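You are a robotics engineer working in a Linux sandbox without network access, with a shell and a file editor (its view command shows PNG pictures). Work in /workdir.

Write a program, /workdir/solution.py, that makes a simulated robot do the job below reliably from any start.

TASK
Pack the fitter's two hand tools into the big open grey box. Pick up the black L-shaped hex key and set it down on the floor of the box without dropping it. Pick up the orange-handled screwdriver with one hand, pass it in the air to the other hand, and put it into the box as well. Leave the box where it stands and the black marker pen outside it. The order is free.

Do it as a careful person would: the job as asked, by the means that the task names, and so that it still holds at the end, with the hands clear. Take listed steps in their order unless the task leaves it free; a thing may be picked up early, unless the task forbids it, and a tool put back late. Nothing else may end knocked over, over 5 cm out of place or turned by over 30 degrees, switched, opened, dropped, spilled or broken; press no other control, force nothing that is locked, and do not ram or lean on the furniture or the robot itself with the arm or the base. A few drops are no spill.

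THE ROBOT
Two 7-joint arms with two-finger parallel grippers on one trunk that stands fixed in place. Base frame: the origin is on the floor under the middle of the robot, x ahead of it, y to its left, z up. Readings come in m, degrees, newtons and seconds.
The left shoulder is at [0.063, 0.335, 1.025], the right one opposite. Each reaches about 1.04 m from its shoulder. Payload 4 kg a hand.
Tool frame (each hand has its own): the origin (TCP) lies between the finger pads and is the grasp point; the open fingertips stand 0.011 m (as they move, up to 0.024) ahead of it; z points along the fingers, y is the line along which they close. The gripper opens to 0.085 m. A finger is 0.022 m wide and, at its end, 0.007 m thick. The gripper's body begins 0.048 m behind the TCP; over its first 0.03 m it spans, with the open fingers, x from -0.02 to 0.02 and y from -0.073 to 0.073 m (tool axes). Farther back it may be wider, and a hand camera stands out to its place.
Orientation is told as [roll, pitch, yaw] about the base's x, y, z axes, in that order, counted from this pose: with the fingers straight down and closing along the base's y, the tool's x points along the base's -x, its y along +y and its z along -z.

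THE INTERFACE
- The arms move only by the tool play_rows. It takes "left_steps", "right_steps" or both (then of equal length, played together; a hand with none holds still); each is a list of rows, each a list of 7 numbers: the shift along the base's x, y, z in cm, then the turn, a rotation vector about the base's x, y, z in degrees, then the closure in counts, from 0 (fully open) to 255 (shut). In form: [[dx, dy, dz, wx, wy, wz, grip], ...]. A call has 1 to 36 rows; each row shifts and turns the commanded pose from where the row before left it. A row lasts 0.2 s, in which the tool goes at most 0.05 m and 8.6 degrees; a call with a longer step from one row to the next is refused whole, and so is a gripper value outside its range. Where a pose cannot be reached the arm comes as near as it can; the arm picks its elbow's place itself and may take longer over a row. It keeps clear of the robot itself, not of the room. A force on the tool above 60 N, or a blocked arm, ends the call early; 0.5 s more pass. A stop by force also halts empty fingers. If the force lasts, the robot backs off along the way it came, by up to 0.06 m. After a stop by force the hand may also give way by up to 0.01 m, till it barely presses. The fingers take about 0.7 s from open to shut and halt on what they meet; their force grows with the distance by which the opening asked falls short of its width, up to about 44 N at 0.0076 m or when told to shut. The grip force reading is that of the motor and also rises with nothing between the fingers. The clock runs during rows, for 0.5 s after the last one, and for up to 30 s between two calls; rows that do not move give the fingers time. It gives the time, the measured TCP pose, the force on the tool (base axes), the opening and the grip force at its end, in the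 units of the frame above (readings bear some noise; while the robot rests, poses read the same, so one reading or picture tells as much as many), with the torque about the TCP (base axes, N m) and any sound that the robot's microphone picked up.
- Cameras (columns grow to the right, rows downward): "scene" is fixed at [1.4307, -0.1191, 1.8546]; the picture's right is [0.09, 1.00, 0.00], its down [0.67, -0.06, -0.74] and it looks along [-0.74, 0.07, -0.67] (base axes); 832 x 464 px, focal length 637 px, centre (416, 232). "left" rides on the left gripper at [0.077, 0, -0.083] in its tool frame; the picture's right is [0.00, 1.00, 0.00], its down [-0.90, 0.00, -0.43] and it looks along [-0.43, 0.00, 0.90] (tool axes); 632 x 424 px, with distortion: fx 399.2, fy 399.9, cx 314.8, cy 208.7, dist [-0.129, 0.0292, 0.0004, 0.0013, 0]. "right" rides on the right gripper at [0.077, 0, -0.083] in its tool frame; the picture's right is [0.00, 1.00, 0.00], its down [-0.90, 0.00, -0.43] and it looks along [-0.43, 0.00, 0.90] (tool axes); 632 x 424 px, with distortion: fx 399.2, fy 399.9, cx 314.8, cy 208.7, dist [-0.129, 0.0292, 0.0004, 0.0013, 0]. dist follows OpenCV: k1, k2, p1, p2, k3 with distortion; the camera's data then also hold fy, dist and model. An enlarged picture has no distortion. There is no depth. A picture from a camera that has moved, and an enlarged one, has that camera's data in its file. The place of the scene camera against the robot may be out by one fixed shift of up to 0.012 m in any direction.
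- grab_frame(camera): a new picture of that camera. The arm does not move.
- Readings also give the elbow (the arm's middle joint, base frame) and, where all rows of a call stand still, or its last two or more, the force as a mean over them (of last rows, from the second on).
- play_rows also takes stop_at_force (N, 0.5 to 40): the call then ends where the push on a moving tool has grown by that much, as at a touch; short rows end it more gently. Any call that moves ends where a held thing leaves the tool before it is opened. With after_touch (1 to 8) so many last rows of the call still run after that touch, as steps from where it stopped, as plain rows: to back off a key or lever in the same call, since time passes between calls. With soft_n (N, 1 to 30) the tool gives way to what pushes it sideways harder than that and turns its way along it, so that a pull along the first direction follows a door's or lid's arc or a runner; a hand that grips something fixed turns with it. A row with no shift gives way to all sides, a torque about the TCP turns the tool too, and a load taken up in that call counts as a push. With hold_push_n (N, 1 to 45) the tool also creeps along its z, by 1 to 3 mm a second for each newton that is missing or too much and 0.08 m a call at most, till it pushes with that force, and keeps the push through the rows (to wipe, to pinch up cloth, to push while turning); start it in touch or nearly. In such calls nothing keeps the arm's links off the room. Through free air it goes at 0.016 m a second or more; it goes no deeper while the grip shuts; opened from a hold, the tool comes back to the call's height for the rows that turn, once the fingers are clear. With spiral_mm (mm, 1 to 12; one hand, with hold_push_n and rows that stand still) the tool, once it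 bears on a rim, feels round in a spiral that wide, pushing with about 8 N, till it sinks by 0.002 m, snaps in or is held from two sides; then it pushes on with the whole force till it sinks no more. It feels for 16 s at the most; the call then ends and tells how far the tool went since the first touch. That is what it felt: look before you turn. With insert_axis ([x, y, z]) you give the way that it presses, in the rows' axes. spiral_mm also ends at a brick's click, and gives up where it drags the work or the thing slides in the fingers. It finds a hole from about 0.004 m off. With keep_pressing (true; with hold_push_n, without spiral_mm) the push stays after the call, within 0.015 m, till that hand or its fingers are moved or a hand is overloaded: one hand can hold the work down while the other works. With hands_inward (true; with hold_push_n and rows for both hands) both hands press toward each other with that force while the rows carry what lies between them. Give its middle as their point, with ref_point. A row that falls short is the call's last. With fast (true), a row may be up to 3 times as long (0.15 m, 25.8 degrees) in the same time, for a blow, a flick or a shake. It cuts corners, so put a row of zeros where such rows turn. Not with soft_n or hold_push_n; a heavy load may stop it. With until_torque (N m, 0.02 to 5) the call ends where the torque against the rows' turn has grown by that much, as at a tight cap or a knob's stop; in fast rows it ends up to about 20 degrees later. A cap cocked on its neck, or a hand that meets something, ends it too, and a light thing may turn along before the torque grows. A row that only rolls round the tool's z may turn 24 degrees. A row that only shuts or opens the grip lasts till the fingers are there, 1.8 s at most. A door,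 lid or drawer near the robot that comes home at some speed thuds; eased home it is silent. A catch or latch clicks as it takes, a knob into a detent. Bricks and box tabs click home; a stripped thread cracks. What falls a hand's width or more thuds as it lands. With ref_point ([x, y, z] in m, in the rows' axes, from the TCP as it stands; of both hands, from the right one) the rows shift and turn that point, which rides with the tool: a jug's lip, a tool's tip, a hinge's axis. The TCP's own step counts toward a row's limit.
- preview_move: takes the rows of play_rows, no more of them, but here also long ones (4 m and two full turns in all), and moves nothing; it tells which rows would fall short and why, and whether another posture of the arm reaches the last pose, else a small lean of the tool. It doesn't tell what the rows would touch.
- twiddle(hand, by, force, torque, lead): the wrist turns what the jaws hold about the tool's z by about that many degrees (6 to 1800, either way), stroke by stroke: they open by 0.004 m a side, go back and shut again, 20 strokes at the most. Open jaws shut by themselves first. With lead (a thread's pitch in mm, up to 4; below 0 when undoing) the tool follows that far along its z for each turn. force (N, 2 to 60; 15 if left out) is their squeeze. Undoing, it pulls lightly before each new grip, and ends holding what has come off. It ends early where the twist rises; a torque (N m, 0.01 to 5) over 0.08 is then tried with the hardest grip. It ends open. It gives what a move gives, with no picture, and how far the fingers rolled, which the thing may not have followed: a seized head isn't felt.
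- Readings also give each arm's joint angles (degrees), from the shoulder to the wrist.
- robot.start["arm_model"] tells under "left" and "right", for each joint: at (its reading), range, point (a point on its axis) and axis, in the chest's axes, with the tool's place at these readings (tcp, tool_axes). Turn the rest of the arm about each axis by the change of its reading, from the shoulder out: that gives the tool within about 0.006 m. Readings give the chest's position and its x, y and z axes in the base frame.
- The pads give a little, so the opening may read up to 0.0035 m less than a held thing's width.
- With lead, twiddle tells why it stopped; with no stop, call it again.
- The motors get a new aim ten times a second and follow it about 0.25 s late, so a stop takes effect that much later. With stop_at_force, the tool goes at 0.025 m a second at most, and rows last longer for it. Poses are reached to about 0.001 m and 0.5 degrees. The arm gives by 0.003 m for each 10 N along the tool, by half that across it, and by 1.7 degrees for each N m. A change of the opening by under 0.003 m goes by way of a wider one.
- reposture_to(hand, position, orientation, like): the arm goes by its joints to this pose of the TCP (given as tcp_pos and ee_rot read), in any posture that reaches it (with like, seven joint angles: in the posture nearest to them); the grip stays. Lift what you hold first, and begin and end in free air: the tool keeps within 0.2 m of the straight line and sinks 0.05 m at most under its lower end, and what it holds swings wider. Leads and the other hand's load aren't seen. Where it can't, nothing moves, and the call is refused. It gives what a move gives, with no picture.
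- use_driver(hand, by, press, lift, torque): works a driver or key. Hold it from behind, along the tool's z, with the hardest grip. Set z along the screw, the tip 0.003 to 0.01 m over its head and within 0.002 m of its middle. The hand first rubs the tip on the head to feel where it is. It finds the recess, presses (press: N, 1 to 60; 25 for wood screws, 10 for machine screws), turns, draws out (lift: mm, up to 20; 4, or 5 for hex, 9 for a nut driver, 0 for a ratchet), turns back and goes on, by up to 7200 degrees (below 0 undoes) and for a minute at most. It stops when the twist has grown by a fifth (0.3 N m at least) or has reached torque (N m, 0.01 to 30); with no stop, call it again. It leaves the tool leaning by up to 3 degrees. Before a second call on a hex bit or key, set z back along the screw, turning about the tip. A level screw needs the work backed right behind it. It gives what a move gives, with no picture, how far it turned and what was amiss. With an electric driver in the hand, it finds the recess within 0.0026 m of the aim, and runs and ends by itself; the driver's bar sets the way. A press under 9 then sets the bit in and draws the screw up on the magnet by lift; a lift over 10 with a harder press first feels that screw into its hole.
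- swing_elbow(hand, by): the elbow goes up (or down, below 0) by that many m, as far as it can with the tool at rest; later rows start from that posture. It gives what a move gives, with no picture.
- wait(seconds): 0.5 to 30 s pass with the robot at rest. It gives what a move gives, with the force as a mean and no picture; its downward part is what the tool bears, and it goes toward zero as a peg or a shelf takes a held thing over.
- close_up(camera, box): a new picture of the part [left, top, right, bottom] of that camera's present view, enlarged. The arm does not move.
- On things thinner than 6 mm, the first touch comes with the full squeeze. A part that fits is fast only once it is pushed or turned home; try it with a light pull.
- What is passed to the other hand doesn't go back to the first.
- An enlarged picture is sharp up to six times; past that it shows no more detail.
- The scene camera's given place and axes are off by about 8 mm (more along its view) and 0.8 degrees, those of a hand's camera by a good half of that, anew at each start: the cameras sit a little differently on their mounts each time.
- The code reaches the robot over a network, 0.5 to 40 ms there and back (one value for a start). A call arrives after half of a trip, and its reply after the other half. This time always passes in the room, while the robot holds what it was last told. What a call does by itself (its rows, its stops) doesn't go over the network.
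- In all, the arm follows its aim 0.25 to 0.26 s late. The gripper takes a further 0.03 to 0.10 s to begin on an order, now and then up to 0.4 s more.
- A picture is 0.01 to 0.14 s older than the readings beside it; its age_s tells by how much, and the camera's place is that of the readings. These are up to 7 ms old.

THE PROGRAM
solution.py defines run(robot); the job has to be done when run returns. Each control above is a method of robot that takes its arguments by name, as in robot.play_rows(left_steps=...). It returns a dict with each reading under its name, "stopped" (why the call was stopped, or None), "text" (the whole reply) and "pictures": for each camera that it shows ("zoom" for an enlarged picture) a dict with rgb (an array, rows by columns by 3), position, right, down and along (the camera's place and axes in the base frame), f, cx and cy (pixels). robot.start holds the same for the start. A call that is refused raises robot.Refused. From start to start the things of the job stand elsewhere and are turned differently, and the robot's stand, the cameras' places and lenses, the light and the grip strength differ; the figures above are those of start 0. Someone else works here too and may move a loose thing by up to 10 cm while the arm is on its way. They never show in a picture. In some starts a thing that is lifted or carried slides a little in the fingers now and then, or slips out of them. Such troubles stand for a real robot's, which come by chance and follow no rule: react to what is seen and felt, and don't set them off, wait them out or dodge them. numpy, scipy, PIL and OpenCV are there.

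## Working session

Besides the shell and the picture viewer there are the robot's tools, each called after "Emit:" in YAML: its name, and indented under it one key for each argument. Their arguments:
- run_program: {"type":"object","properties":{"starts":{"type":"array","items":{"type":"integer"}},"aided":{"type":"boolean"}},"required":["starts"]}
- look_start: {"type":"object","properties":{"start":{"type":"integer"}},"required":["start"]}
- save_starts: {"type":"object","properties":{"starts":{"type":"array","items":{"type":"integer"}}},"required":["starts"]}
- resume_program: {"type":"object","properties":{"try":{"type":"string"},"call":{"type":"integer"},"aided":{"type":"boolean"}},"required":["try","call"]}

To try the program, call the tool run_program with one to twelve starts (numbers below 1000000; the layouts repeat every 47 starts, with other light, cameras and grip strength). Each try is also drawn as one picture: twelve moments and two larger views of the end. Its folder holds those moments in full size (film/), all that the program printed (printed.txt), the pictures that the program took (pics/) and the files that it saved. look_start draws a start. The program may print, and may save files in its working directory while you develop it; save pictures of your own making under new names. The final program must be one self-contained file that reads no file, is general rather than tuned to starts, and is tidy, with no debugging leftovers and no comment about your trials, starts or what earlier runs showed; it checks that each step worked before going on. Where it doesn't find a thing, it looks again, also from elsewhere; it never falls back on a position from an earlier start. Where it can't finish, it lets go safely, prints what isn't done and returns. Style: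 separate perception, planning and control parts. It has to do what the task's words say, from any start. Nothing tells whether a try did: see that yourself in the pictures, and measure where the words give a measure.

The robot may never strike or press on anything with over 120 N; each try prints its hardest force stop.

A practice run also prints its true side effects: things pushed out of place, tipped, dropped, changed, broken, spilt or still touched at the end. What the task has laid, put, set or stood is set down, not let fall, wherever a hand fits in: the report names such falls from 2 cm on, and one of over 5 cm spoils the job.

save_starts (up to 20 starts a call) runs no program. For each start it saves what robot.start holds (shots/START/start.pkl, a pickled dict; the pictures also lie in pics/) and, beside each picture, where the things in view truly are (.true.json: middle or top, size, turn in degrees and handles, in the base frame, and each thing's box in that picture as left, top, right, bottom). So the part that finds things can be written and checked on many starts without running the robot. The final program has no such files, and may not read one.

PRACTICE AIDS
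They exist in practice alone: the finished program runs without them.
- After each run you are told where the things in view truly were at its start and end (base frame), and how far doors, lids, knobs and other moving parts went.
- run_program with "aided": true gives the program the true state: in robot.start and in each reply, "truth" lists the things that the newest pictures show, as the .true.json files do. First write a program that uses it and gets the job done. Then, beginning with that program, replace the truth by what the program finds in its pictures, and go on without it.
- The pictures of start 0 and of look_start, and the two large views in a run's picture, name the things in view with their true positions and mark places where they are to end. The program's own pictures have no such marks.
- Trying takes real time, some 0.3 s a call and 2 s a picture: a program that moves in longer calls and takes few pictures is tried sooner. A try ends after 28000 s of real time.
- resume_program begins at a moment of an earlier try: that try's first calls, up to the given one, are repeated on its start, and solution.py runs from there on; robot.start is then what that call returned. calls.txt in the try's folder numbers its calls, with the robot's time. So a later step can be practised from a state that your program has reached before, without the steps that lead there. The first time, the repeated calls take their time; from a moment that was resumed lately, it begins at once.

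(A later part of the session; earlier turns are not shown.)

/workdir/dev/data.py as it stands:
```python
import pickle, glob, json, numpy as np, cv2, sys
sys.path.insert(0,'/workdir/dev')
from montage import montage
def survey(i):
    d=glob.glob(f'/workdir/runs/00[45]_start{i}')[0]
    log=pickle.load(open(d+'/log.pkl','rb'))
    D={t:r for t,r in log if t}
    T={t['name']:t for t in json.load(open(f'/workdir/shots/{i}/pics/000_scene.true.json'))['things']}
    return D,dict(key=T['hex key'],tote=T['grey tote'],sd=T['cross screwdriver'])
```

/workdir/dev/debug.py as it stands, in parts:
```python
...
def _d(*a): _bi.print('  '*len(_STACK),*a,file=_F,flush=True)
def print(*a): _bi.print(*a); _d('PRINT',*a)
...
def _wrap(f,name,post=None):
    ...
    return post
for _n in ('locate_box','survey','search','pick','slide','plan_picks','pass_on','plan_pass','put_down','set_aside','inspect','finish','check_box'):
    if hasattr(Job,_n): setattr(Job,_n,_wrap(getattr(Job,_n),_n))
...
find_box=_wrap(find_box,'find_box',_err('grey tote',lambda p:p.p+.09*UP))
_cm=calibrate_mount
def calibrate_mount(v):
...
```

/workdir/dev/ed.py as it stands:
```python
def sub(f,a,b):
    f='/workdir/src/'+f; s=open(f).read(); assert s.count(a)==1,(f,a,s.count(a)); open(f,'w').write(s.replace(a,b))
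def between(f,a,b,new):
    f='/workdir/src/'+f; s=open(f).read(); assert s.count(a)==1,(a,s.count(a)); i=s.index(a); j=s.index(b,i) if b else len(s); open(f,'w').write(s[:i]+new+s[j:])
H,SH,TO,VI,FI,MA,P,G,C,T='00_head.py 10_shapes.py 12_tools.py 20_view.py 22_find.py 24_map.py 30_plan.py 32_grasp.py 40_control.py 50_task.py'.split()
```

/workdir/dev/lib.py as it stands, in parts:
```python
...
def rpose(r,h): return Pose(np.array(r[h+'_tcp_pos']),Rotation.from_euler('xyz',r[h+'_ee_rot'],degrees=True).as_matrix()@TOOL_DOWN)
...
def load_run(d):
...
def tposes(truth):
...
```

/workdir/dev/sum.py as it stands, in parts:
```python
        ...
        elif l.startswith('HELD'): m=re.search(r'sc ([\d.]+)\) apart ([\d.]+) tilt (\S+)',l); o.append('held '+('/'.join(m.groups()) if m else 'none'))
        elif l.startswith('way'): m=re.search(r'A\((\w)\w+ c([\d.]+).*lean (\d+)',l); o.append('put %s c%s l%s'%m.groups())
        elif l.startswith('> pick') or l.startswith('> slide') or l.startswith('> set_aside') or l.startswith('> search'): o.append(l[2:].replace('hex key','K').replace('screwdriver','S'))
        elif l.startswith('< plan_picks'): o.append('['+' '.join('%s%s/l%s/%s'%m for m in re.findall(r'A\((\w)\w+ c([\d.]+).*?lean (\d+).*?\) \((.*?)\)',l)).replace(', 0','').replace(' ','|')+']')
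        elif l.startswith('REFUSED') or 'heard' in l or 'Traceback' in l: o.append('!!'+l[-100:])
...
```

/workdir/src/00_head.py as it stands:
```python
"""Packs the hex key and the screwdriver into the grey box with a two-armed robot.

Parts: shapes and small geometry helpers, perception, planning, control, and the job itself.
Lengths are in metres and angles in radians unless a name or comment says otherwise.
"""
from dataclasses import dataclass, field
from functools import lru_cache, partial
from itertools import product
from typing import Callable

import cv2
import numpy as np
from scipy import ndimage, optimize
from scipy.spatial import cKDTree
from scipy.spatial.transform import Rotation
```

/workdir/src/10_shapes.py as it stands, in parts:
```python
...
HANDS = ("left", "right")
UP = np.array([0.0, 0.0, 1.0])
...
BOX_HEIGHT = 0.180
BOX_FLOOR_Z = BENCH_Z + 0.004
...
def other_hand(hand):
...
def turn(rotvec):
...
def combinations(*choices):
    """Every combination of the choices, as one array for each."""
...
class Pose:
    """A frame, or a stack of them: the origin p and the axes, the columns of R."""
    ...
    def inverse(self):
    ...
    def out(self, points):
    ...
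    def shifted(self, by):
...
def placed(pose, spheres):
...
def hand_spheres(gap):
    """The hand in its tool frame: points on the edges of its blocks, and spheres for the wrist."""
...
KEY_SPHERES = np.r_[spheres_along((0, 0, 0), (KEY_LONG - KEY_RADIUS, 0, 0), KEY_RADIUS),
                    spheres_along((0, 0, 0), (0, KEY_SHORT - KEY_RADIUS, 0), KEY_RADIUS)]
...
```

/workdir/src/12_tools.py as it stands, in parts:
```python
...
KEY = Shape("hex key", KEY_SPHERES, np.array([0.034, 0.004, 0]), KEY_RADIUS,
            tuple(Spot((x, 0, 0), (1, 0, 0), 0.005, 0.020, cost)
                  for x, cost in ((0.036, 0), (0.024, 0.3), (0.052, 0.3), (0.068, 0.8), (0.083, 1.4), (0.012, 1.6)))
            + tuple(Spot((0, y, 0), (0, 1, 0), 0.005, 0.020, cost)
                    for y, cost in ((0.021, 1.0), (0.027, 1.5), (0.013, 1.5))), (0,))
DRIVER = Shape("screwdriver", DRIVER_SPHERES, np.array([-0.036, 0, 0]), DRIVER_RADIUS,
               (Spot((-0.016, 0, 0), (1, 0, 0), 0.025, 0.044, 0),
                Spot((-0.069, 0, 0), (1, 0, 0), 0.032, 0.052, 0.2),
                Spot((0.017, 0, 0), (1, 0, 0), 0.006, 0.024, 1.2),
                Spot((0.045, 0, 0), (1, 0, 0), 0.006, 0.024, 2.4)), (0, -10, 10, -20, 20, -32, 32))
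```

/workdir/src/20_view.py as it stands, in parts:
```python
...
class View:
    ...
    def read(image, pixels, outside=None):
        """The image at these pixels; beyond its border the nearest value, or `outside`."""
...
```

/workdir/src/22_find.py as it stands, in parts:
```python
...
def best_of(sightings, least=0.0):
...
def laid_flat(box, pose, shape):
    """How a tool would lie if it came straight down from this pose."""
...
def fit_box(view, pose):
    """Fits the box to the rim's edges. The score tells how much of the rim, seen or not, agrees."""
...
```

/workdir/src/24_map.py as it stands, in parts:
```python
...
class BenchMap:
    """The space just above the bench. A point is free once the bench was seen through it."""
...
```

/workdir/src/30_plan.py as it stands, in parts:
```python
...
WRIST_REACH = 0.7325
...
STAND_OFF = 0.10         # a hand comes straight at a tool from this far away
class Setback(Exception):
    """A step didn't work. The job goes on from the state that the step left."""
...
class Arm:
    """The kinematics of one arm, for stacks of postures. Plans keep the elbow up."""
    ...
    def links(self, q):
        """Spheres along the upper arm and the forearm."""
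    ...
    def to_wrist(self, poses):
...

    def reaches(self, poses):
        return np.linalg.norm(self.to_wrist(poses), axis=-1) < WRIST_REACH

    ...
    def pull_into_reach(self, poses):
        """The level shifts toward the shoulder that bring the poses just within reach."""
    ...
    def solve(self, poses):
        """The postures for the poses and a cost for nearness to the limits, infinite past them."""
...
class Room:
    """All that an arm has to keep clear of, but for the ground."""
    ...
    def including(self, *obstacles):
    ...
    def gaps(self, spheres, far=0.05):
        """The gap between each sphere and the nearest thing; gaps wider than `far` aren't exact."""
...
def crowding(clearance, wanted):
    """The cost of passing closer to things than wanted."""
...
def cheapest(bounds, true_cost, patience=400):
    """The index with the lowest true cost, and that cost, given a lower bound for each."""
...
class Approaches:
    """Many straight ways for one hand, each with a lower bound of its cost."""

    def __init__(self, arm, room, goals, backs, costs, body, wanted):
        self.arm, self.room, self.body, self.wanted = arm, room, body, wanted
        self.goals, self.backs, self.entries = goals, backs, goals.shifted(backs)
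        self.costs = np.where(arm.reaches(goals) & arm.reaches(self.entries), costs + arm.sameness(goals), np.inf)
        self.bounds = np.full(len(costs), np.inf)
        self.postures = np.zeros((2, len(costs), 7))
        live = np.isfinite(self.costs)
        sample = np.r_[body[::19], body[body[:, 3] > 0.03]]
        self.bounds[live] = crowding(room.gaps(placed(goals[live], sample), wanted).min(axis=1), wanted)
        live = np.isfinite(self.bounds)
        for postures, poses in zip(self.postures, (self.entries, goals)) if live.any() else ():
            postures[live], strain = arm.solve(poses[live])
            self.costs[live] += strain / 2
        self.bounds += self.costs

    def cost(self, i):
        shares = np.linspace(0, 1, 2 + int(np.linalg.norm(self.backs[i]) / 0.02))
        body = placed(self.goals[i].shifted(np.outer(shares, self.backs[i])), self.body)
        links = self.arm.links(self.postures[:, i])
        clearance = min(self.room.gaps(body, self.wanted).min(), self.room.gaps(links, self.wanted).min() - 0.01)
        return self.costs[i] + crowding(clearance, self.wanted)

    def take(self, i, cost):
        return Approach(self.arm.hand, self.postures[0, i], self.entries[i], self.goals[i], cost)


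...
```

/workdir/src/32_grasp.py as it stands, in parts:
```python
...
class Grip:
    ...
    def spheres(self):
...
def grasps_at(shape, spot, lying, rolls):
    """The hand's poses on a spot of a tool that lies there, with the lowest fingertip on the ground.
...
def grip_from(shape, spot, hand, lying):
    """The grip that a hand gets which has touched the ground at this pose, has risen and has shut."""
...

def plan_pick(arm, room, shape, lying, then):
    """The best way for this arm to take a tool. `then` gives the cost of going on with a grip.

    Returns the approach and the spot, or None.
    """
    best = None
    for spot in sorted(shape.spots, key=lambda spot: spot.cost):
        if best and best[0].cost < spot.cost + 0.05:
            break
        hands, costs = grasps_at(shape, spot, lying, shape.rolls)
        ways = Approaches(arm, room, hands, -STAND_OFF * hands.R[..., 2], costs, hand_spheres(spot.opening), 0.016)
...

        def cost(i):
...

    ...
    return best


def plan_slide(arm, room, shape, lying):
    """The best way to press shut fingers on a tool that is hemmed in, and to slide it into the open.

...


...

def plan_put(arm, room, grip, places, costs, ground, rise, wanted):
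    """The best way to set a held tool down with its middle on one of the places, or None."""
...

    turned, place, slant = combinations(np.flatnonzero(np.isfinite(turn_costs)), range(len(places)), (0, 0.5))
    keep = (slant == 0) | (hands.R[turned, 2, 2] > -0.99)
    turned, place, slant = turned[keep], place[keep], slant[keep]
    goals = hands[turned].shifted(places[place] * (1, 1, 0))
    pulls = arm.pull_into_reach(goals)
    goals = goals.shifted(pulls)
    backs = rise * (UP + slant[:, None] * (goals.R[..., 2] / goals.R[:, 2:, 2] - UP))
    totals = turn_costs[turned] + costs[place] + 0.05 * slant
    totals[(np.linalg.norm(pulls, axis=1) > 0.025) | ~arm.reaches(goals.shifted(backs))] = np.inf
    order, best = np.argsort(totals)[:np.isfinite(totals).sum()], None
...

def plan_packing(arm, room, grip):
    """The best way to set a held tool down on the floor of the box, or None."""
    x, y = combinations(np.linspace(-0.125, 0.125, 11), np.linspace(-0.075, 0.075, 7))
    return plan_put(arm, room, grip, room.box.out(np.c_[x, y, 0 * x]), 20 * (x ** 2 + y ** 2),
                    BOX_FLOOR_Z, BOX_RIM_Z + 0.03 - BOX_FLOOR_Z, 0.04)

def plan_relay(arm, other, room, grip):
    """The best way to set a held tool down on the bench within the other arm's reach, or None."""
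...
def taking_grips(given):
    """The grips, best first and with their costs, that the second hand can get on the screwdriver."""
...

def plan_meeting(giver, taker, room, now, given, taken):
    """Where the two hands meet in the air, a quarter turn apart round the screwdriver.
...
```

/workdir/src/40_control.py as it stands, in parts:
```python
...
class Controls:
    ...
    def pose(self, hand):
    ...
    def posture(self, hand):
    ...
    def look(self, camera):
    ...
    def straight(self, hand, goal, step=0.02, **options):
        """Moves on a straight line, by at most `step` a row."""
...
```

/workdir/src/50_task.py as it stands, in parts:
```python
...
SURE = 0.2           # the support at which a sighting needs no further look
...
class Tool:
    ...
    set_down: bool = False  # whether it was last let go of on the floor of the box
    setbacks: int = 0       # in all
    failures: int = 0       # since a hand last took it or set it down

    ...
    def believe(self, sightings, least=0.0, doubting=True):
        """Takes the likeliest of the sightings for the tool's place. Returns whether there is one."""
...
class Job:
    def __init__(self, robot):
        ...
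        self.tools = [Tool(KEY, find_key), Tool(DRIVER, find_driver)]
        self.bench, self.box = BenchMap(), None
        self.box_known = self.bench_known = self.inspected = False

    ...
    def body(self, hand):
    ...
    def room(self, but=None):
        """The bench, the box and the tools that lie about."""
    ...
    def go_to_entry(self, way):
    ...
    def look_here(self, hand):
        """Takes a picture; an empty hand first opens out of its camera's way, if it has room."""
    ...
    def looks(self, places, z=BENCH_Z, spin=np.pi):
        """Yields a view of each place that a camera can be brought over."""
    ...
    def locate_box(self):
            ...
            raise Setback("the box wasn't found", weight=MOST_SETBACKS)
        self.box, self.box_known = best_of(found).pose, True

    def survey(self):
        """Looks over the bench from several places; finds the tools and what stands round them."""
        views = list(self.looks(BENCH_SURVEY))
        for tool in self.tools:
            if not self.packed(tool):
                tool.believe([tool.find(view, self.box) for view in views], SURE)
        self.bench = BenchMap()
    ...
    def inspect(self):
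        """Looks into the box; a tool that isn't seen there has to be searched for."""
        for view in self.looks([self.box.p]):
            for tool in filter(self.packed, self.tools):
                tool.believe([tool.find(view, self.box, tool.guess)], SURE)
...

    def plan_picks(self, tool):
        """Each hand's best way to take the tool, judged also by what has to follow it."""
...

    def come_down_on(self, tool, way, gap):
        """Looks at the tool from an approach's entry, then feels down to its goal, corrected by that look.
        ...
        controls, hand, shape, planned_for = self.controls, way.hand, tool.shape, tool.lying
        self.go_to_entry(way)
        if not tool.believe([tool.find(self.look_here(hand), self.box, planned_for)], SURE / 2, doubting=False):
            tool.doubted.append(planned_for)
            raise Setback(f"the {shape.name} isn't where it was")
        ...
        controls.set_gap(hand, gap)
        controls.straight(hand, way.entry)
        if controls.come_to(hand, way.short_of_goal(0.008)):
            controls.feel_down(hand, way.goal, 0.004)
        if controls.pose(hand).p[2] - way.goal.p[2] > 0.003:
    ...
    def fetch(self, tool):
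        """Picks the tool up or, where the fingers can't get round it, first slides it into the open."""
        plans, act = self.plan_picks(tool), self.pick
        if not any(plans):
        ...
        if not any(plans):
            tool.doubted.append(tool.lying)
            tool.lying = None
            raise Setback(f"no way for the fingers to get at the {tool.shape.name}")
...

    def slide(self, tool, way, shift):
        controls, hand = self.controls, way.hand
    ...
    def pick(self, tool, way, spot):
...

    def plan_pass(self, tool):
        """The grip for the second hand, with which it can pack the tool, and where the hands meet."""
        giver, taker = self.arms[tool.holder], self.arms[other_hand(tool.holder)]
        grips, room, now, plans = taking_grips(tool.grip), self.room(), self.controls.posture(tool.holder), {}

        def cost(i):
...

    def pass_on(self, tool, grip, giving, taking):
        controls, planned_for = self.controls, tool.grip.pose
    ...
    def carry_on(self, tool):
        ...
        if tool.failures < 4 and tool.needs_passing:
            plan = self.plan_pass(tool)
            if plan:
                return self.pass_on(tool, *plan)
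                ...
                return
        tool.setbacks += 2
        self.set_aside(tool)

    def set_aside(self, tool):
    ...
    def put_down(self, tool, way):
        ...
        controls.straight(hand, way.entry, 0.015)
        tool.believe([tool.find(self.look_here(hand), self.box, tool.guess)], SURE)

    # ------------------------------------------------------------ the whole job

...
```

```bash
cd /workdir; grep -o "true yaw -8[45].0" runs/*_start1/dbg.txt runs/019_start48/dbg.txt | uniq -c; python - <<'E'
exec(open('/workdir/dev/lib.py').read())
start,L=load_run('019_start48')
print([(t['centre'],t['yaw']) for t in start['truth'] if 'tote' in t['name']])
for n,(name,k,r,st) in enumerate(L,1):
    for t in r.get('truth') or []:
        if t['name']=='grey tote' and name=='grab_frame': print(n,t['yaw'],st[-1:],end='; ')
E
sed -n '/> pick hex/,/> plan_picks screw/p' runs/019_start48/dbg.txt | cut -c1-170
```

```text
      2 runs/010_start1/dbg.txt:true yaw -85.0
      2 runs/019_start48/dbg.txt:true yaw -85.0
[([0.712, 0.133, 0.89], -85.0)]
1 -85.0 ['locate_box']; 5 -85.0 ['locate_box']; 7 -85.0 ['survey']; 10 -85.0 ['survey']; 12 -85.0 ['survey']; 14 -85.0 ['survey']; 16 -85.0 ['survey']; 18 -85.0 ['survey']; 20 -85.0 ['pick']; 26 -85.0 ['pick']; 37 -84.0 ['put_down']; 40 -84.0 ['pick']; 45 -84.0 ['pick']; 51 -84.0 ['pass_on']; 52 -84.0 ['pass_on']; 70 -84.0 ['put_down']; 72 -84.0 ['inspect'];  > pick hex key
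   #19 t58.3 play r n10 f p[ 0.6629 -0.3045  0.9257] gap 0.0849 F[-0.1, 0.0, 0.2] q[ 14  38  23  78 -21  57  30] 
   #20 grab_frame {'camera': 'right'}
   SEEN hex key [0.91] S([ 0.7163 -0.2867  0.8025] yaw -163.5 z-1 sc 0.47) err mm [ 0.  -0.5  0.5] true yaw 16.0 tilt 0
   #21 t60.3 play r n1 f p[ 0.6628 -0.3045  0.9257] gap 0.0202 F[0.1, 0.6, 0.6] q[ 14  38  23  78 -21  57  30] 
   #22 t61.5 play r n3 f p[ 0.6615 -0.3022  0.923 ] gap 0.0202 F[-0.7, -0.5, -0.2] q[ 14  38  22  79 -22  55  30] 
   #23 t65.6 play r n7 f5 p[ 0.6804 -0.2973  0.8338] gap 0.0202 F[0.4, 0.4, -0.4] q[ 12  47  20  80 -25  47  33] 
   #24 t68.2 play r n12 f3 p[ 0.6806 -0.2975  0.8259] gap 0.0202 F[0.0, -0.3, 0.5] q[ 12  47  20  80 -26  45  33] stopped in row 10 (right hand): TOUCH;
   #25 t69.7 play r n5 f p[ 0.6807 -0.2971  0.8258] gap 0.0202 F[-0.1, 0.2, 2.8] q[ 12  47  20  80 -26  45  33] 
   #26 grab_frame {'camera': 'right'}
   STILL S([ 0.7169 -0.287   0.8025] yaw -163.7 z-1 sc 0.78) apart 0.7 err mm [ 0.6 -0.7  0.5] true yaw 16.0 tilt 0
   #27 t71.0 play r n1 f p[ 0.6803 -0.2968  0.8259] gap 0.0059 F[0.0, 0.0, 2.7] q[ 12  47  20  80 -26  45  34] 
   #28 t72.5 play r n4 f p[ 0.6803 -0.2976  0.8334] gap 0.0059 F[0.2, 0.4, 0.0] q[ 12  47  20  80 -25  46  33] 
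   #29 t74.8 play r n9 f p[ 0.6676 -0.2839  0.9043] gap 0.0059 F[-0.2, -0.9, 0.4] q[ 15  40  22  79 -22  53  29] 
 way A(right c0.68 [0.6978 0.0524 0.8304] lean 12 q[29 59  0 12 -3 97 15])
 > put_down hex key
   #30 t79.3 play r n18 f p[0.6826 0.0376 1.0357] gap 0.0059 F[0.7, 0.2, 0.4] q[ 30  60  16  11 -18  98  16] 
   #31 t87.7 play r n12 f5 p[0.6979 0.0507 0.8412] gap 0.0059 F[-0.3, 0.2, -0.1] q[ 34  63  16  40 -19  67  23] 
   #32 t90.9 play r n32 f3 p[0.6968 0.0524 0.83  ] gap 0.0059 F[-0.1, -0.2, 0.6] q[ 34  64  15  41 -19  65  23] stopped in row 13 (right hand): TOUCH;
   #33 t91.8 play r n1 f p[0.697  0.0513 0.8298] gap 0.0202 F[0.2, 0.9, 0.8] q[ 34  64  15  42 -19  65  23] 
   #34 t93.3 play r n5 f p[0.6953 0.0501 0.842 ] gap 0.0202 F[-0.1, 0.5, -0.7] q[ 34  63  15  42 -19  66  23] 
   #35 t97.1 play r n16 f p[0.6822 0.036  1.0368] gap 0.0202 F[0.9, 0.6, -1.0] q[ 31  59  15  14 -17  97  17] 
   #36 t98.4 play r n1 f p[0.6823 0.0359 1.0367] gap 0.0848 F[0.3, -0.7, -0.7] q[ 31  59  15  14 -17  97  17] 
   #37 grab_frame {'camera': 'right'}
   SEEN hex key [1.0] S([0.7236 0.0782 0.8065] yaw -135.3 z-1 sc 0.57) err mm [-0.  -0.2  0.5] true yaw 45.0 tilt 0
 > plan_picks screwdriver
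```

```bash
cd /workdir; cat > dev/t_clear.py <<'E'
exec(open('/workdir/dev/lib.py').read())
import sys
class Flat:
    def distance(self,p): return np.ones(p.shape[:-1])
for d in [d for a in sys.argv[1:] for d in sorted(glob.glob('/workdir/runs/'+a))]:
    start,L=load_run(d); tote=tposes(start['truth'])['tote']; room=Room(Flat(),tote); prev=start; low=[]; A={h:Arm(start,h) for h in HANDS}; link=1
    for n,(name,k,r,st) in enumerate(L,1):
        for h in HANDS:
            if h+'_steps' in k and not r.get('stopped'):
                P=rpose(prev,h); ps=[]
                for row in k[h+'_steps']:
                    P=Pose(P.p+np.array(row[:3])/100,turn(np.radians(row[3:6]))@P.R); ps.append(P)
                S=Pose(np.array([p.p for p in ps]),np.array([p.R for p in ps]))
                low.append((round(1000*room.gaps(placed(S,hand_spheres(round(r[h+'_finger_gap'],2)))).min()),n,st[-1:]))
                link=min(link,room.gaps(A[h].links(np.radians(r[h+'_joint angles'])[None])).min())
        prev=r
    print(d.split('/')[-1],sorted(low)[:2],'links %.0f'%(1000*link))
E
python dev/t_clear.py '019_*'; grep "< find_box" runs/019_start48/dbg.txt runs/010_start1/dbg.txt | cut -c1-150
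```

```text
019_start10 [(23, 72, ['put_down']), (26, 67, ['put_down'])] links 90
019_start17 [(27, 21, ['pick']), (33, 72, ['put_down'])] links 106
019_start19 [(18, 23, ['pick']), (24, 27, ['pick'])] links 127
019_start48 [(30, 64, ['put_down']), (31, 66, ['put_down'])] links 95
019_start49 [(17, 70, ['put_down']), (18, 71, ['put_down'])] links 87
019_start55 [(26, 72, ['put_down']), (27, 71, ['put_down'])] links 88
019_start58 [(29, 85, ['put_down']), (32, 84, ['put_down'])] links 86
019_start61 [(8, 48, ['put_down']), (9, 49, ['put_down'])] links 62
019_start62 [(12, 71, ['put_down']), (12, 72, ['put_down'])] links 49
019_start63 [(31, 90, ['put_down']), (31, 91, ['put_down'])] links 88
runs/019_start48/dbg.txt:   < find_box S([0.7131 0.1309 0.8   ] yaw 95.5 z1 sc 0.78) 5.5s err mm [ 1.1 -2.1  0. ] true yaw -85.0 tilt 0
runs/019_start48/dbg.txt:   < find_box S([0.7139 0.1337 0.8   ] yaw 95.6 z1 sc 0.99) 2.3s err mm [1.9 0.7 0. ] true yaw -85.0 tilt 0
runs/010_start1/dbg.txt:   < find_box S([0.718 0.129 0.8  ] yaw 95.2 z1 sc 0.97) 3.6s err mm [ 6. -4.  0.] true yaw -85.0 tilt 0
runs/010_start1/dbg.txt:   < find_box S([0.7129 0.1336 0.8   ] yaw 95.4 z1 sc 0.99) 1.7s err mm [0.9 0.6 0. ] true yaw -85.0 tilt 0
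```

```bash
cd /workdir; cat > dev/t_far.py <<'E'
exec(open('/workdir/dev/lib.py').read())
import time
start,L=load_run('019_start62'); A={h:Arm(start,h) for h in HANDS}
class Flat:
    front=.52
    def distance(self,p): return np.ones(p.shape[:-1])
flat=Pose.flat(0,0,0,0.); key=Pose(np.array([0,0,.8025]),np.diag([1.,-1,-1]))
kg=[]
for spot in KEY.spots[:1]:
    hands,c=grasps_at(KEY,spot,key,(0,)); kg+=[(c[i],grip_from(KEY,spot,hands[i],key)) for i in range(9) if np.isfinite(c[i])]
sd=Pose.flat(0,0,.8155,0.); hands,c=grasps_at(DRIVER,DRIVER.spots[0],sd,(0,)); given=grip_from(DRIVER,DRIVER.spots[0],hands[0],sd)
tg=[g for g in taking_grips(given) if g[0]<3][:18]
for x,y in ((.97,.25),(.97,.08),(1.0,.2),(1.0,.08),(1.03,.2)):
  for yaw in (0,45,90):
    t=time.time(); room=Room(Flat(),Pose.flat(x,y,.8,np.radians(yaw)))
    ks=[(c+p.cost,p,g) for c,g in kg for p in [plan_packing(A['left'],room,g)] if p]
    s=''
    if ks:
        c,p,g=min(ks,key=lambda e:e[0]); s='key c%.1f n%d'%(c,len(ks)); room=room.including(placed(laid_flat(room.box,p.goal@g.pose,KEY),KEY_SPHERES))
    ds=[(c+p.cost,p,g) for c,g in tg[::2] for p in [plan_packing(A['left'],room,g)] if p]
    print(x,y,yaw,s,'| driver',('c%.1f n%d'%(min(d[0] for d in ds),len(ds))) if ds else 'none','%.0fs'%(time.time()-t),flush=True)
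E
python - <<'E'
import glob,json
exec(open('/workdir/dev/lib.py').read())
for i in range(20):
    D,T=survey(i); print(i,T['tote']['centre'][:2],T['tote']['yaw'],end=' | ')
E
timeout 550 python dev/t_far.py
```

```text
0 [0.631, 0.15] 0.0 | 1 [0.712, 0.133] -85.0 | 2 [0.832, 0.169] -12.0 | 3 [0.734, 0.148] 174.0 | 4 [0.619, 0.091] 70.0 | 5 [0.8, 0.27] 0.0 | 6 [0.687, 0.174] -73.0 | 7 [0.61, 0.153] 7.0 | 8 [0.901, 0.159] 168.0 | 9 [0.768, 0.113] -152.0 | 10 [0.785, 0.13] 74.0 | 11 [0.915, 0.204] -33.0 | 12 [0.547, 0.149] -93.0 | 13 [0.848, 0.178] -3.0 | 14 [0.939, 0.25] 89.0 | 15 [0.968, 0.081] 5.0 | 16 [0.766, 0.085] 90.0 | 17 [0.854, 0.275] -8.0 | 18 [0.812, 0.144] -175.0 | 19 [0.7, 0.231] 0.0 | 0.97 0.25 0 key c2.5 n9 | driver c4.0 n7 10s
0.97 0.25 45 key c2.2 n9 | driver c4.7 n8 7s
0.97 0.25 90  | driver none 2s
0.97 0.08 0 key c4.6 n6 | driver c15.0 n1 4s
0.97 0.08 45 key c6.5 n2 | driver none 2s
0.97 0.08 90  | driver none 2s
1.0 0.2 0 key c10.7 n2 | driver none 3s
1.0 0.2 45 key c5.9 n3 | driver none 3s
1.0 0.2 90  | driver none 2s
1.0 0.08 0  | driver none 2s
1.0 0.08 45  | driver none 1s
1.0 0.08 90  | driver none 1s
1.03 0.2 0  | driver none 1s
1.03 0.2 45  | driver none 1s
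1.03 0.2 90  | driver none 1s
```

```bash
cd /workdir; cp -r src dev/src_019; python - <<'E'
exec(open('/workdir/dev/ed.py').read())
between(G,'def plan_put(','    keep = (slant == 0)','''def landings(grip, ground):
    """The hand's poses that bring a held tool onto the ground with its middle over the origin, and their costs.

    The tool lies flat or, so that a leaning hand can stay higher, touches the ground with one end.
    """
    roll, dip = combinations(np.radians((0, -10, 10, -20, 20, -28, 28, -35, 35, -43, 43)),
                             np.radians((0, -6, 6, -12, 12, -18, 18, -25, 25, -33, 33, -42, 42)))
    as_picked = Pose.turned((1, 0, 0), 0.0 if grip.pose.R[2, 2] < 0 else np.pi)
    tools = Pose.turned((0, 1, 0), dip) @ Pose.turned((1, 0, 0), roll) @ as_picked
    hands = tools @ grip.pose.inverse()
    middles = tools.out(np.array([grip.shape.middle, np.median(grip.shape.spheres[:, :3], axis=0)]))
    lowest = (placed(hands, grip.body) @ (0, 0, 1, -1)).min(axis=1)
    fall = middles[..., 2].max(axis=1) - lowest - grip.shape.height
    costs = 100 * fall + 8 * (fall > 0.016) + 2 * roll ** 2 + 0.5 * (dip != 0) + 2 * (1 + hands.R[:, 2, 2])
    hands = hands.shifted(np.c_[-middles[:, 0, :2], ground - lowest])
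    kind, yaw = combinations(np.flatnonzero((fall < 0.042) & (hands.R[:, 2, 2] < -0.6)), np.radians(range(0, 360, 15)))
    return Pose.turned(UP, yaw) @ hands[kind], costs[kind]


def plan_put(arm, room, grip, places, costs, ground, rise, wanted):
    """The best way to set a held tool down with its middle on one of the places, or None."""
    hands, turn_costs = landings(grip, ground)
    turned, place = np.nonzero(arm.reaches(hands[:, None].shifted(places * (1, 1, 0)), 0.025))
    turned, place, slant = np.tile(turned, 3), np.tile(place, 3), np.repeat((0, 0.3, 0.55), len(place))
''')
sub(G,"totals = turn_costs[turned] + costs[place] + 0.05 * slant\n    totals[(np.linalg.norm(pulls, axis=1) > 0.025) | ~arm.reaches(goals.shifted(backs))] = np.inf","totals = np.where(arm.reaches(goals.shifted(backs)), turn_costs[turned] + costs[place] + 0.05 * slant, np.inf)")
sub(G,"    pulls = arm.pull_into_reach(goals)\n    goals = goals.shifted(pulls)\n","    goals = goals.shifted(arm.pull_into_reach(goals))\n")
sub(P,"""    def reaches(self, poses):
        return np.linalg.norm(self.to_wrist(poses), axis=-1) < WRIST_REACH""","""    def reaches(self, poses, but_for=0.0):
        return np.linalg.norm(self.to_wrist(poses), axis=-1) < WRIST_REACH + but_for""")
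E
cat > dev/t_far.py <<'E'
exec(open('/workdir/dev/lib.py').read())
import time,sys
start,L=load_run('019_start62'); A={h:Arm(start,h) for h in HANDS}
class Flat:
    front=.52
    def distance(self,p): return np.ones(p.shape[:-1])
flat=Pose.flat(0,0,0,0.); key=Pose(np.array([0,0,.8025]),np.diag([1.,-1,-1]))
kg=[]
for spot in (KEY.spots[0],KEY.spots[4]):
    hands,c=grasps_at(KEY,spot,key,(0,)); kg+=[(c[i],grip_from(KEY,spot,hands[i],key)) for i in range(7) if np.isfinite(c[i])]
sd=Pose.flat(0,0,.8155,0.); hands,c=grasps_at(DRIVER,DRIVER.spots[0],sd,(0,)); given=grip_from(DRIVER,DRIVER.spots[0],hands[0],sd)
tg=[g for g in taking_grips(given) if g[0]<4]
def desc(e,room):
    c,p,g=e; T=p.goal@g.pose; f=T.out(g.shape.middle)[2]-BOX_FLOOR_Z-g.shape.height
    cl=room.gaps(placed(p.goal.shifted(np.linspace(0,1,12)[:,None]*(p.entry.p-p.goal.p)),g.body)).min()
    return 'c%.1f x%.3f lean%.0f dip%.0f roll%.0f fall%.0f clear%.0f'%(c,g.spot.point[0],np.degrees(np.arccos(-p.goal.R[2,2])),np.degrees(np.arcsin(T.R[2,0])),np.degrees(np.arcsin(p.goal.R[2,1])),1000*f,1000*cl)
for x,y,yaw in ((.65,.15,0),(.85,.18,0),(.968,.081,5),(.939,.25,89),(.97,.25,90),(.97,.08,45),(.97,.08,90),(1.0,.2,0),(1.0,.2,90),(1.0,.08,0),(1.0,.08,90)):
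    t=time.time(); room=Room(Flat(),Pose.flat(x,y,.8,np.radians(yaw)))
    ks=[(c+p.cost,p,g) for c,g in kg for p in [plan_packing(A['left'],room,g)] if p]
    s=''
    if ks:
        c,p,g=e=min(ks,key=lambda e:e[0]); s='key n%d '%len(ks)+desc(e,room); room=room.including(placed(laid_flat(room.box,p.goal@g.pose,KEY),KEY_SPHERES))
    ds=[(c+p.cost,p,g) for c,g in tg[::3] for p in [plan_packing(A['left'],room,g)] if p]
    print(x,y,yaw,s,'| driver',('n%d '%len(ds)+desc(min(ds,key=lambda e:e[0]),room)) if ds else 'none','%.1fs each'%((time.time()-t)/(len(kg)+len(tg[::3]))),flush=True)
E
timeout 570 python dev/t_far.py
```

```text
0.65 0.15 0 key n14 c0.0 x0.036 lean0 dip0 roll-0 fall0 clear40 | driver n11 c1.7 x-0.069 lean16 dip-0 roll-10 fall4 clear26 2.9s each
0.85 0.18 0 key n14 c0.6 x0.036 lean12 dip-0 roll-0 fall-0 clear37 | driver n11 c1.7 x-0.069 lean24 dip-0 roll0 fall1 clear25 0.6s each
0.968 0.081 5 key n14 c3.6 x0.036 lean34 dip0 roll-0 fall0 clear15 | driver n11 c5.9 x-0.069 lean42 dip-0 roll35 fall10 clear13 1.8s each
0.939 0.25 89 key n14 c4.4 x0.036 lean35 dip0 roll10 fall5 clear14 | driver n11 c4.8 x-0.069 lean37 dip0 roll35 fall10 clear14 2.3s each
0.97 0.25 90 key n5 c18.9 x0.083 lean41 dip18 roll40 fall28 clear11 | driver n7 c18.3 x0.045 lean43 dip25 roll38 fall22 clear18 1.8s each
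0.97 0.08 45 key n13 c7.6 x0.036 lean36 dip-12 roll-0 fall12 clear7 | driver n7 c8.4 x-0.069 lean42 dip-12 roll42 fall15 clear9 1.4s each
0.97 0.08 90  | driver n2 c23.8 x0.045 lean43 dip25 roll38 fall22 clear5 0.8s each
1.0 0.2 0 key n13 c8.2 x0.083 lean35 dip18 roll-33 fall13 clear12 | driver n10 c7.1 x-0.069 lean35 dip-12 roll-34 fall15 clear11 1.4s each
1.0 0.2 90  | driver none 0.7s each
1.0 0.08 0 key n4 c21.2 x0.083 lean43 dip25 roll38 fall31 clear6 | driver n4 c19.7 x0.045 lean48 dip25 roll38 fall22 clear11 1.0s each
1.0 0.08 90  | driver none 0.6s each
```

```bash
cd /workdir; python - <<'E'
exec(open('/workdir/dev/ed.py').read())
between(G,'def plan_put(','def plan_packing','''def plan_put(arm, room, grip, places, costs, ground, rise, wanted):
    """The best way to set a held tool down with its middle on one of the places, or None."""
    hands, turn_costs = landings(grip, ground)
    turned, place = np.nonzero(arm.reaches(hands[:, None].shifted(places), but_for=0.025))
    order, best = np.argsort(turn_costs[turned] + costs[place]), None
    for batch in np.split(order, range(200, len(order), 800)):
        batch, slant = combinations(batch, (0, 0.3, 0.55))
        totals = turn_costs[turned[batch]] + costs[place[batch]] + 0.05 * slant
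        if not len(batch) or (best and best.cost < 1.2 * totals[0] + 0.4):
            break
        goals = hands[turned[batch]].shifted(places[place[batch]])
        goals = goals.shifted(arm.pull_into_reach(goals))
        backs = rise * (UP + slant[:, None] * (goals.R[..., 2] / goals.R[:, 2:, 2] - UP))
        totals[(slant > 0) & (goals.R[:, 2, 2] < -0.99)] = np.inf
        ways = Approaches(arm, room, goals, backs, totals, grip.body, wanted, best.cost if best else np.inf)
        index, cost = cheapest(ways.bounds, ways.cost, 30)
        if index is not None and (best is None or cost < best.cost):
            best = ways.take(index, cost)
    return best


''')
sub(G,"room.box.out(np.c_[x, y, 0 * x]), 20 *","room.box.out(np.c_[x, y, 0 * x]) * (1, 1, 0), 20 *")
sub(P,'''    """Many straight ways for one hand, each with a lower bound of its cost."""

    def __init__(self, arm, room, goals, backs, costs, body, wanted):''','''    """Many straight ways for one hand, each with a lower bound of its cost; infinite if that is over `most`."""

    def __init__(self, arm, room, goals, backs, costs, body, wanted, most=np.inf):''')
between(P,"        self.bounds = np.full(len(costs), np.inf)","    def cost(self, i):",'''        self.bounds, self.postures = np.zeros(len(costs)), np.zeros((2, len(costs), 7))
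        for sample in (body[body[:, 3] > 0.03][::2], body[::19]):
            live = self.costs + self.bounds < most
            gaps = room.gaps(placed(goals[live], sample), wanted).min(axis=1)
            self.bounds[live] = np.maximum(self.bounds[live], crowding(gaps, wanted))
        for postures, poses in zip(self.postures, (self.entries, goals)):
            live = self.costs + self.bounds < most
            if live.any():
                postures[live], strain = arm.solve(poses[live])
                self.costs[live] += strain / 2
        self.bounds = np.where(self.costs + self.bounds < most, self.costs + self.bounds, np.inf)

''')
E
timeout 570 python dev/t_far.py
```

```text
0.65 0.15 0 key n14 c0.0 x0.036 lean0 dip0 roll-0 fall0 clear40 | driver n11 c1.7 x-0.069 lean16 dip-0 roll-10 fall4 clear26 1.5s each
0.85 0.18 0 key n14 c0.6 x0.036 lean12 dip-0 roll-0 fall-0 clear37 | driver n11 c1.7 x-0.069 lean24 dip-0 roll0 fall1 clear25 0.4s each
0.968 0.081 5 key n14 c3.6 x0.036 lean34 dip0 roll-0 fall0 clear15 | driver n10 c5.9 x-0.069 lean42 dip-0 roll35 fall10 clear13 1.0s each
0.939 0.25 89 key n14 c4.4 x0.036 lean35 dip0 roll10 fall5 clear14 | driver n11 c4.8 x-0.069 lean37 dip0 roll35 fall10 clear14 1.3s each
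0.97 0.25 90 key n5 c18.9 x0.083 lean41 dip18 roll40 fall28 clear11 | driver n7 c18.3 x0.045 lean42 dip25 roll-31 fall22 clear15 0.9s each
0.97 0.08 45 key n13 c7.6 x0.036 lean36 dip-12 roll-0 fall12 clear7 | driver n7 c8.4 x-0.069 lean42 dip-12 roll42 fall15 clear9 0.9s each
0.97 0.08 90  | driver n2 c23.8 x0.045 lean43 dip25 roll38 fall22 clear5 0.4s each
1.0 0.2 0 key n13 c8.2 x0.083 lean35 dip18 roll-33 fall13 clear12 | driver n10 c7.1 x-0.069 lean35 dip-12 roll-34 fall15 clear11 0.8s each
1.0 0.2 90  | driver none 0.3s each
1.0 0.08 0 key n4 c21.2 x0.083 lean43 dip25 roll38 fall31 clear6 | driver n4 c19.7 x0.045 lean48 dip25 roll38 fall22 clear11 0.5s each
1.0 0.08 90  | driver none 0.2s each
```

```bash
cd /workdir; python - <<'E'
exec(open('/workdir/dev/ed.py').read())
between(G,'def plan_pick(','def plan_slide','''def plan_pick(arms, room, shape, lying, then):
    """The best way to take a tool: the approach and the spot, or None.

    then(arm, grip, most) gives the cost of going on with a grip; above `most` it needn't be exact.
    """
    best, lowest = None, np.inf
    for spot, arm in product(sorted(shape.spots, key=lambda spot: spot.cost), arms):
        if lowest < spot.cost + 0.05:
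            break
        hands, costs = grasps_at(shape, spot, lying, shape.rolls)
        body = hand_spheres(spot.opening)
        ways = Approaches(arm, room, hands, -STAND_OFF * hands.R[..., 2], costs, body, 0.016, lowest)
        for i in np.argsort(ways.bounds):
            total = ways.cost(i) if ways.bounds[i] < lowest - 0.05 else np.inf
            if total < lowest:
                total += then(arm, grip_from(shape, spot, hands[i], lying), lowest - total)
            if total < lowest:
                best, lowest = (ways.take(i, total), spot), total
    return best


''')
between(G,'def plan_put(','def plan_relay','''def plan_put(arm, room, grip, places, costs, ground, rise, wanted, most=np.inf):
    """The best way to set a held tool down with its middle over one of the places, or None."""
    hands, turn_costs = landings(grip, ground)
    turned, place = np.nonzero(arm.reaches(hands[:, None].shifted(places), but_for=0.025))
    order, best = np.argsort(turn_costs[turned] + costs[place]), None
    for batch in np.split(order, range(200, len(order), 800)):
        batch, slant = combinations(batch, (0, 0.3, 0.55))
        totals = turn_costs[turned[batch]] + costs[place[batch]] + 0.05 * slant
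        if not len(batch) or most < 1.2 * totals[0] + (0.4 if best else 0):
            break
        goals = hands[turned[batch]].shifted(places[place[batch]])
        goals = goals.shifted(arm.pull_into_reach(goals))
        backs = rise * (UP + slant[:, None] * (goals.R[..., 2] / goals.R[:, 2:, 2] - UP))
        totals[(slant > 0) & (goals.R[:, 2, 2] < -0.99)] = np.inf
        ways = Approaches(arm, room, goals, backs, totals, grip.body, wanted, most)
        index, cost = cheapest(ways.bounds, ways.cost, 30)
        if cost < most:
            best, most = ways.take(index, cost), cost
    return best


def plan_packing(arm, room, grip, most=np.inf):
    """The best way to set a held tool down on the floor of the box, or None."""
    x, y = combinations(np.linspace(-0.125, 0.125, 11), np.linspace(-0.075, 0.075, 7))
    places = room.box.out(np.c_[x, y, 0 * x]) * (1, 1, 0)
    return plan_put(arm, room, grip, places, 20 * (x ** 2 + y ** 2), BOX_FLOOR_Z, BOX_HEIGHT + 0.026, 0.04, most)


''')
between(G,'def plan_meeting(','def plan_meeting(','')
s=open('/workdir/src/'+G).read()
s+='''

def plan_pass(giver, taker, room, now, given):
    """A grip with which the second hand can pack the screwdriver, and the hands' approaches; or None."""
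    best, lowest = None, np.inf
    for total, taken in taking_grips(given):
        packing = total < lowest - 0.05 and plan_packing(taker, room, taken, lowest - total + 0.4)
        meeting = packing and plan_meeting(giver, taker, room, now, given, taken)
        if meeting:
            total += max(packing.cost - 0.5, 0) + max(meeting[0].cost - 1.5, 0)
            if total < lowest:
                best, lowest = (taken, *meeting), total
    return best
'''
open('/workdir/src/'+G,'w').write(s)
between(T,'    def plan_pass(self','    def pass_on(','')
sub(T,"            plan = self.plan_pass(tool)\n","""            giver, taker = self.arms[tool.holder], self.arms[other_hand(tool.holder)]
            plan = plan_pass(giver, taker, self.room(), self.controls.posture(giver.hand), tool.grip)
""")
between(T,'    def plan_picks(self','    def come_down_on','''    def best_pick(self, tool):
        """The best way to take the tool, judged also by what has to follow it; or None."""
        room, relay_cost = self.room(but=tool), 30 if tool.relayed else 8
        stretch = {hand: np.linalg.norm((self.box.p - arm.shoulder)[:2]) for hand, arm in self.arms.items()}
        near, far = sorted(HANDS, key=stretch.get)

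        def then(arm, grip, most):
            if tool.needs_passing:
                return 0 if arm.hand == far else np.interp(stretch[far], (0.7, 0.95), (0, relay_cost))
            if tool.receiver == other_hand(arm.hand):
                return 2 * relay_cost
            plan = plan_packing(arm, room, grip, min(most, relay_cost))
            return plan.cost if plan else relay_cost

        return plan_pick([self.arms[near], self.arms[far]], room, tool.shape, tool.lying, then)

    def look_for(self, tool, hand):
        """Looks for a tool, near where it should be, from where the hand stands. Returns whether it is seen."""
        return tool.believe([tool.find(self.look_here(hand), self.box, tool.guess)], SURE / 2, doubting=False)

    def back_off(self, tool, way, why):
        """Gives up an approach, and looks what has become of the tool."""
        self.controls.straight(way.hand, way.entry)
        self.look_for(tool, way.hand)
        raise Setback(why)

''')
sub(T,"        if not tool.believe([tool.find(self.look_here(hand), self.box, planned_for)], SURE / 2, doubting=False):","        if not self.look_for(tool, hand):")
sub(T,'''            controls.straight(hand, way.entry)
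            raise Setback(f"the {hand} hand met something on its way to the {shape.name}")''','''            self.back_off(tool, way, f"the {hand} hand met something on its way to the {shape.name}")''')
sub(T,'''            controls.straight(hand, way.entry)
            raise Setback(f"the {shape.name} isn't between the fingers")''','''            self.back_off(tool, way, f"the {shape.name} isn't between the fingers")''')
sub(T,'''            controls.straight(hand, way.entry)
            tool.doubted.append(tool.lying)
            raise Setback(f"the {hand} hand missed the {shape.name}")''','''            tool.doubted.append(tool.lying)
            self.back_off(tool, way, f"the {hand} hand missed the {shape.name}")''')
between(T,'        plans, act = self.plan_picks(tool)','    def slide(','''        plan = self.best_pick(tool)
        if plan:
            return self.pick(tool, *plan)
        plans = [plan_slide(arm, self.room(but=tool), tool.shape, tool.lying) for arm in self.arms.values()]
        if any(plans):
            return self.slide(tool, *min(filter(None, plans), key=lambda plan: plan[0].cost))
        tool.doubted.append(tool.lying)
        tool.lying = None
        raise Setback(f"no way for the fingers to get at the {tool.shape.name}")

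''')
sub(T,"        tool.setbacks += 2\n        self.set_aside(tool)","        tool.setbacks += 2\n        tool.relayed = True\n        self.set_aside(tool)")
sub(T,"    setbacks: int = 0       # in all\n","    relayed: bool = False   # whether it was ever put on the bench for a new grip\n    setbacks: int = 0       # in all\n")
E
sed -n '/def pick(self/,/def pass_on/p' src/50_task.py
```

```text
    def pick(self, tool, way, spot):
        controls, hand, shape = self.controls, way.hand, tool.shape
        way = self.come_down_on(tool, way, spot.opening)
        if shape is KEY:
            controls.bear_down(hand, 1.5)  # the thin key escapes from under fingertips that don't touch the ground
        if not still_there(controls.look(hand), shape, tool.lying) and tool.failures < 3:
            self.back_off(tool, way, f"the {shape.name} isn't between the fingers")
        if not controls.shut_on(hand, spot.width):
            controls.set_gap(hand, spot.opening)
            tool.doubted.append(tool.lying)
            self.back_off(tool, way, f"the {hand} hand missed the {shape.name}")
        tool.taken(hand, grip_from(shape, spot, way.goal, tool.lying))
        if tool.receiver != hand:
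            tool.receiver = None

        lift = plan_lift(self.arms[hand], self.room(), controls.pose(hand), tool.grip)
        start = controls.pose(hand).shifted(0.008 * UP)
        for goal, step in ((start, 0.005), (start.shifted(lift), 0.012)):
            controls.straight(hand, goal, step)
            self.check_hold(hand)

    # ------------------------------------------------------------ passing on

    def pass_on(self, tool, grip, giving, taking):
```

```bash
cd /workdir; python - <<'E'
exec(open('/workdir/dev/ed.py').read())
s=open('/workdir/src/'+FI).read().rstrip('\n')+'''


def box_has_moved(view, was):
    """Whether the box shows clearly elsewhere than the same camera showed it before."""
    def in_place(fit):
        return np.linalg.norm(fit.pose.p - was.p) + 0.2 * abs(np.sin(fit.pose.yaw - was.yaw)) < 0.02

    unmoved = fit_box(view, was)
    if unmoved.score > 0.6 and in_place(unmoved):
        return False
    found = best_of([find_box(view, was.p)], max(0.55, unmoved.score * in_place(unmoved) + 0.15))
    return found is not None and not in_place(found)
'''
open('/workdir/src/'+FI,'w').write(s)
sub(T,"        self.box, self.box_known = best_of(found).pose, True\n","""        self.box, self.box_known = best_of(found).pose, True
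        self.box_in_scene = rough.pose if rough and np.linalg.norm(rough.pose.p - self.box.p) < 0.06 else None

    def check_box(self):
        if self.box_in_scene and box_has_moved(self.controls.look("scene"), self.box_in_scene):
            self.box_known = False
            raise Setback("the box has been moved")
""")
sub(T,"        self.bench, self.box = BenchMap(), None\n","        self.bench, self.box, self.box_in_scene = BenchMap(), None, None\n")
sub(T,"""        self.go_to_entry(way)
        touched =""","""        self.go_to_entry(way)
        self.check_box()
        touched =""")
sub(T,"""        for view in self.looks([self.box.p]):
            for tool in filter""","""        self.check_box()
        for view in self.looks([self.box.p]):
            for tool in filter""")
sub(T,"        tool.believe([tool.find(self.look_here(hand), self.box, tool.guess)], SURE)\n\n    # ------------------------------------------------------------ the whole job","        self.look_for(tool, hand)\n\n    # ------------------------------------------------------------ the whole job")
d=open('/workdir/dev/debug.py').read()
d=d.replace("'plan_picks','pass_on','plan_pass',","'best_pick','pass_on',")
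d=d.replace("_cm=calibrate_mount","""plan_pass=_wrap(plan_pass,'plan_pass')
_bm=box_has_moved
def box_has_moved(v,w):
    f=fit_box(v,w); r=_bm(v,w); _d('BOXCHECK %.2f %.1f'%(f.score,1000*np.linalg.norm(f.pose.p-w.p)),r); return r
_cm=calibrate_mount""")
open('/workdir/dev/debug.py','w').write(d)
d=open('/workdir/dev/sum.py').read().replace('< plan_picks','< best_pick').replace("        elif l.startswith('way')","        elif l.startswith('BOXCHECK'): o.append('box'+l[8:].replace(' False',''))\n        elif l.startswith('way')")
open('/workdir/dev/sum.py','w').write(d)
E
sed -n '/def work/,$p' src/50_task.py
```

```text
    def work(self):
        for _ in range(MOST_STEPS):
            tool = self.next_tool()
            if tool is None and (self.inspected or not self.box_known):
                return
            try:
                self.advance(tool)
            except Setback as setback:
                print(f"Setback: {setback}.")
                if tool:
                    tool.setbacks += setback.weight
                    tool.failures += 1
                    if tool.holder is None and tool.failures % 3 == 0:
                        self.box_known = self.bench_known = False

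    def finish(self):
        """Sets down what is still held, takes the hands out of the way and tells how things stand."""
        steps = [partial(self.set_aside, tool) for tool in self.tools if tool.holder]
        for step in steps + [partial(self.rest, hand) for hand in HANDS * 2]:
            try:
                step()
            except Setback as setback:
                print(f"Setback: {setback}.")
        for tool in self.tools:
            print(f"The {tool.shape.name} is packed." if self.packed(tool) else f"Not done: the {tool.shape.name} isn't packed.")


def run(robot):
    job = Job(robot)
    job.work()
    job.finish()
```

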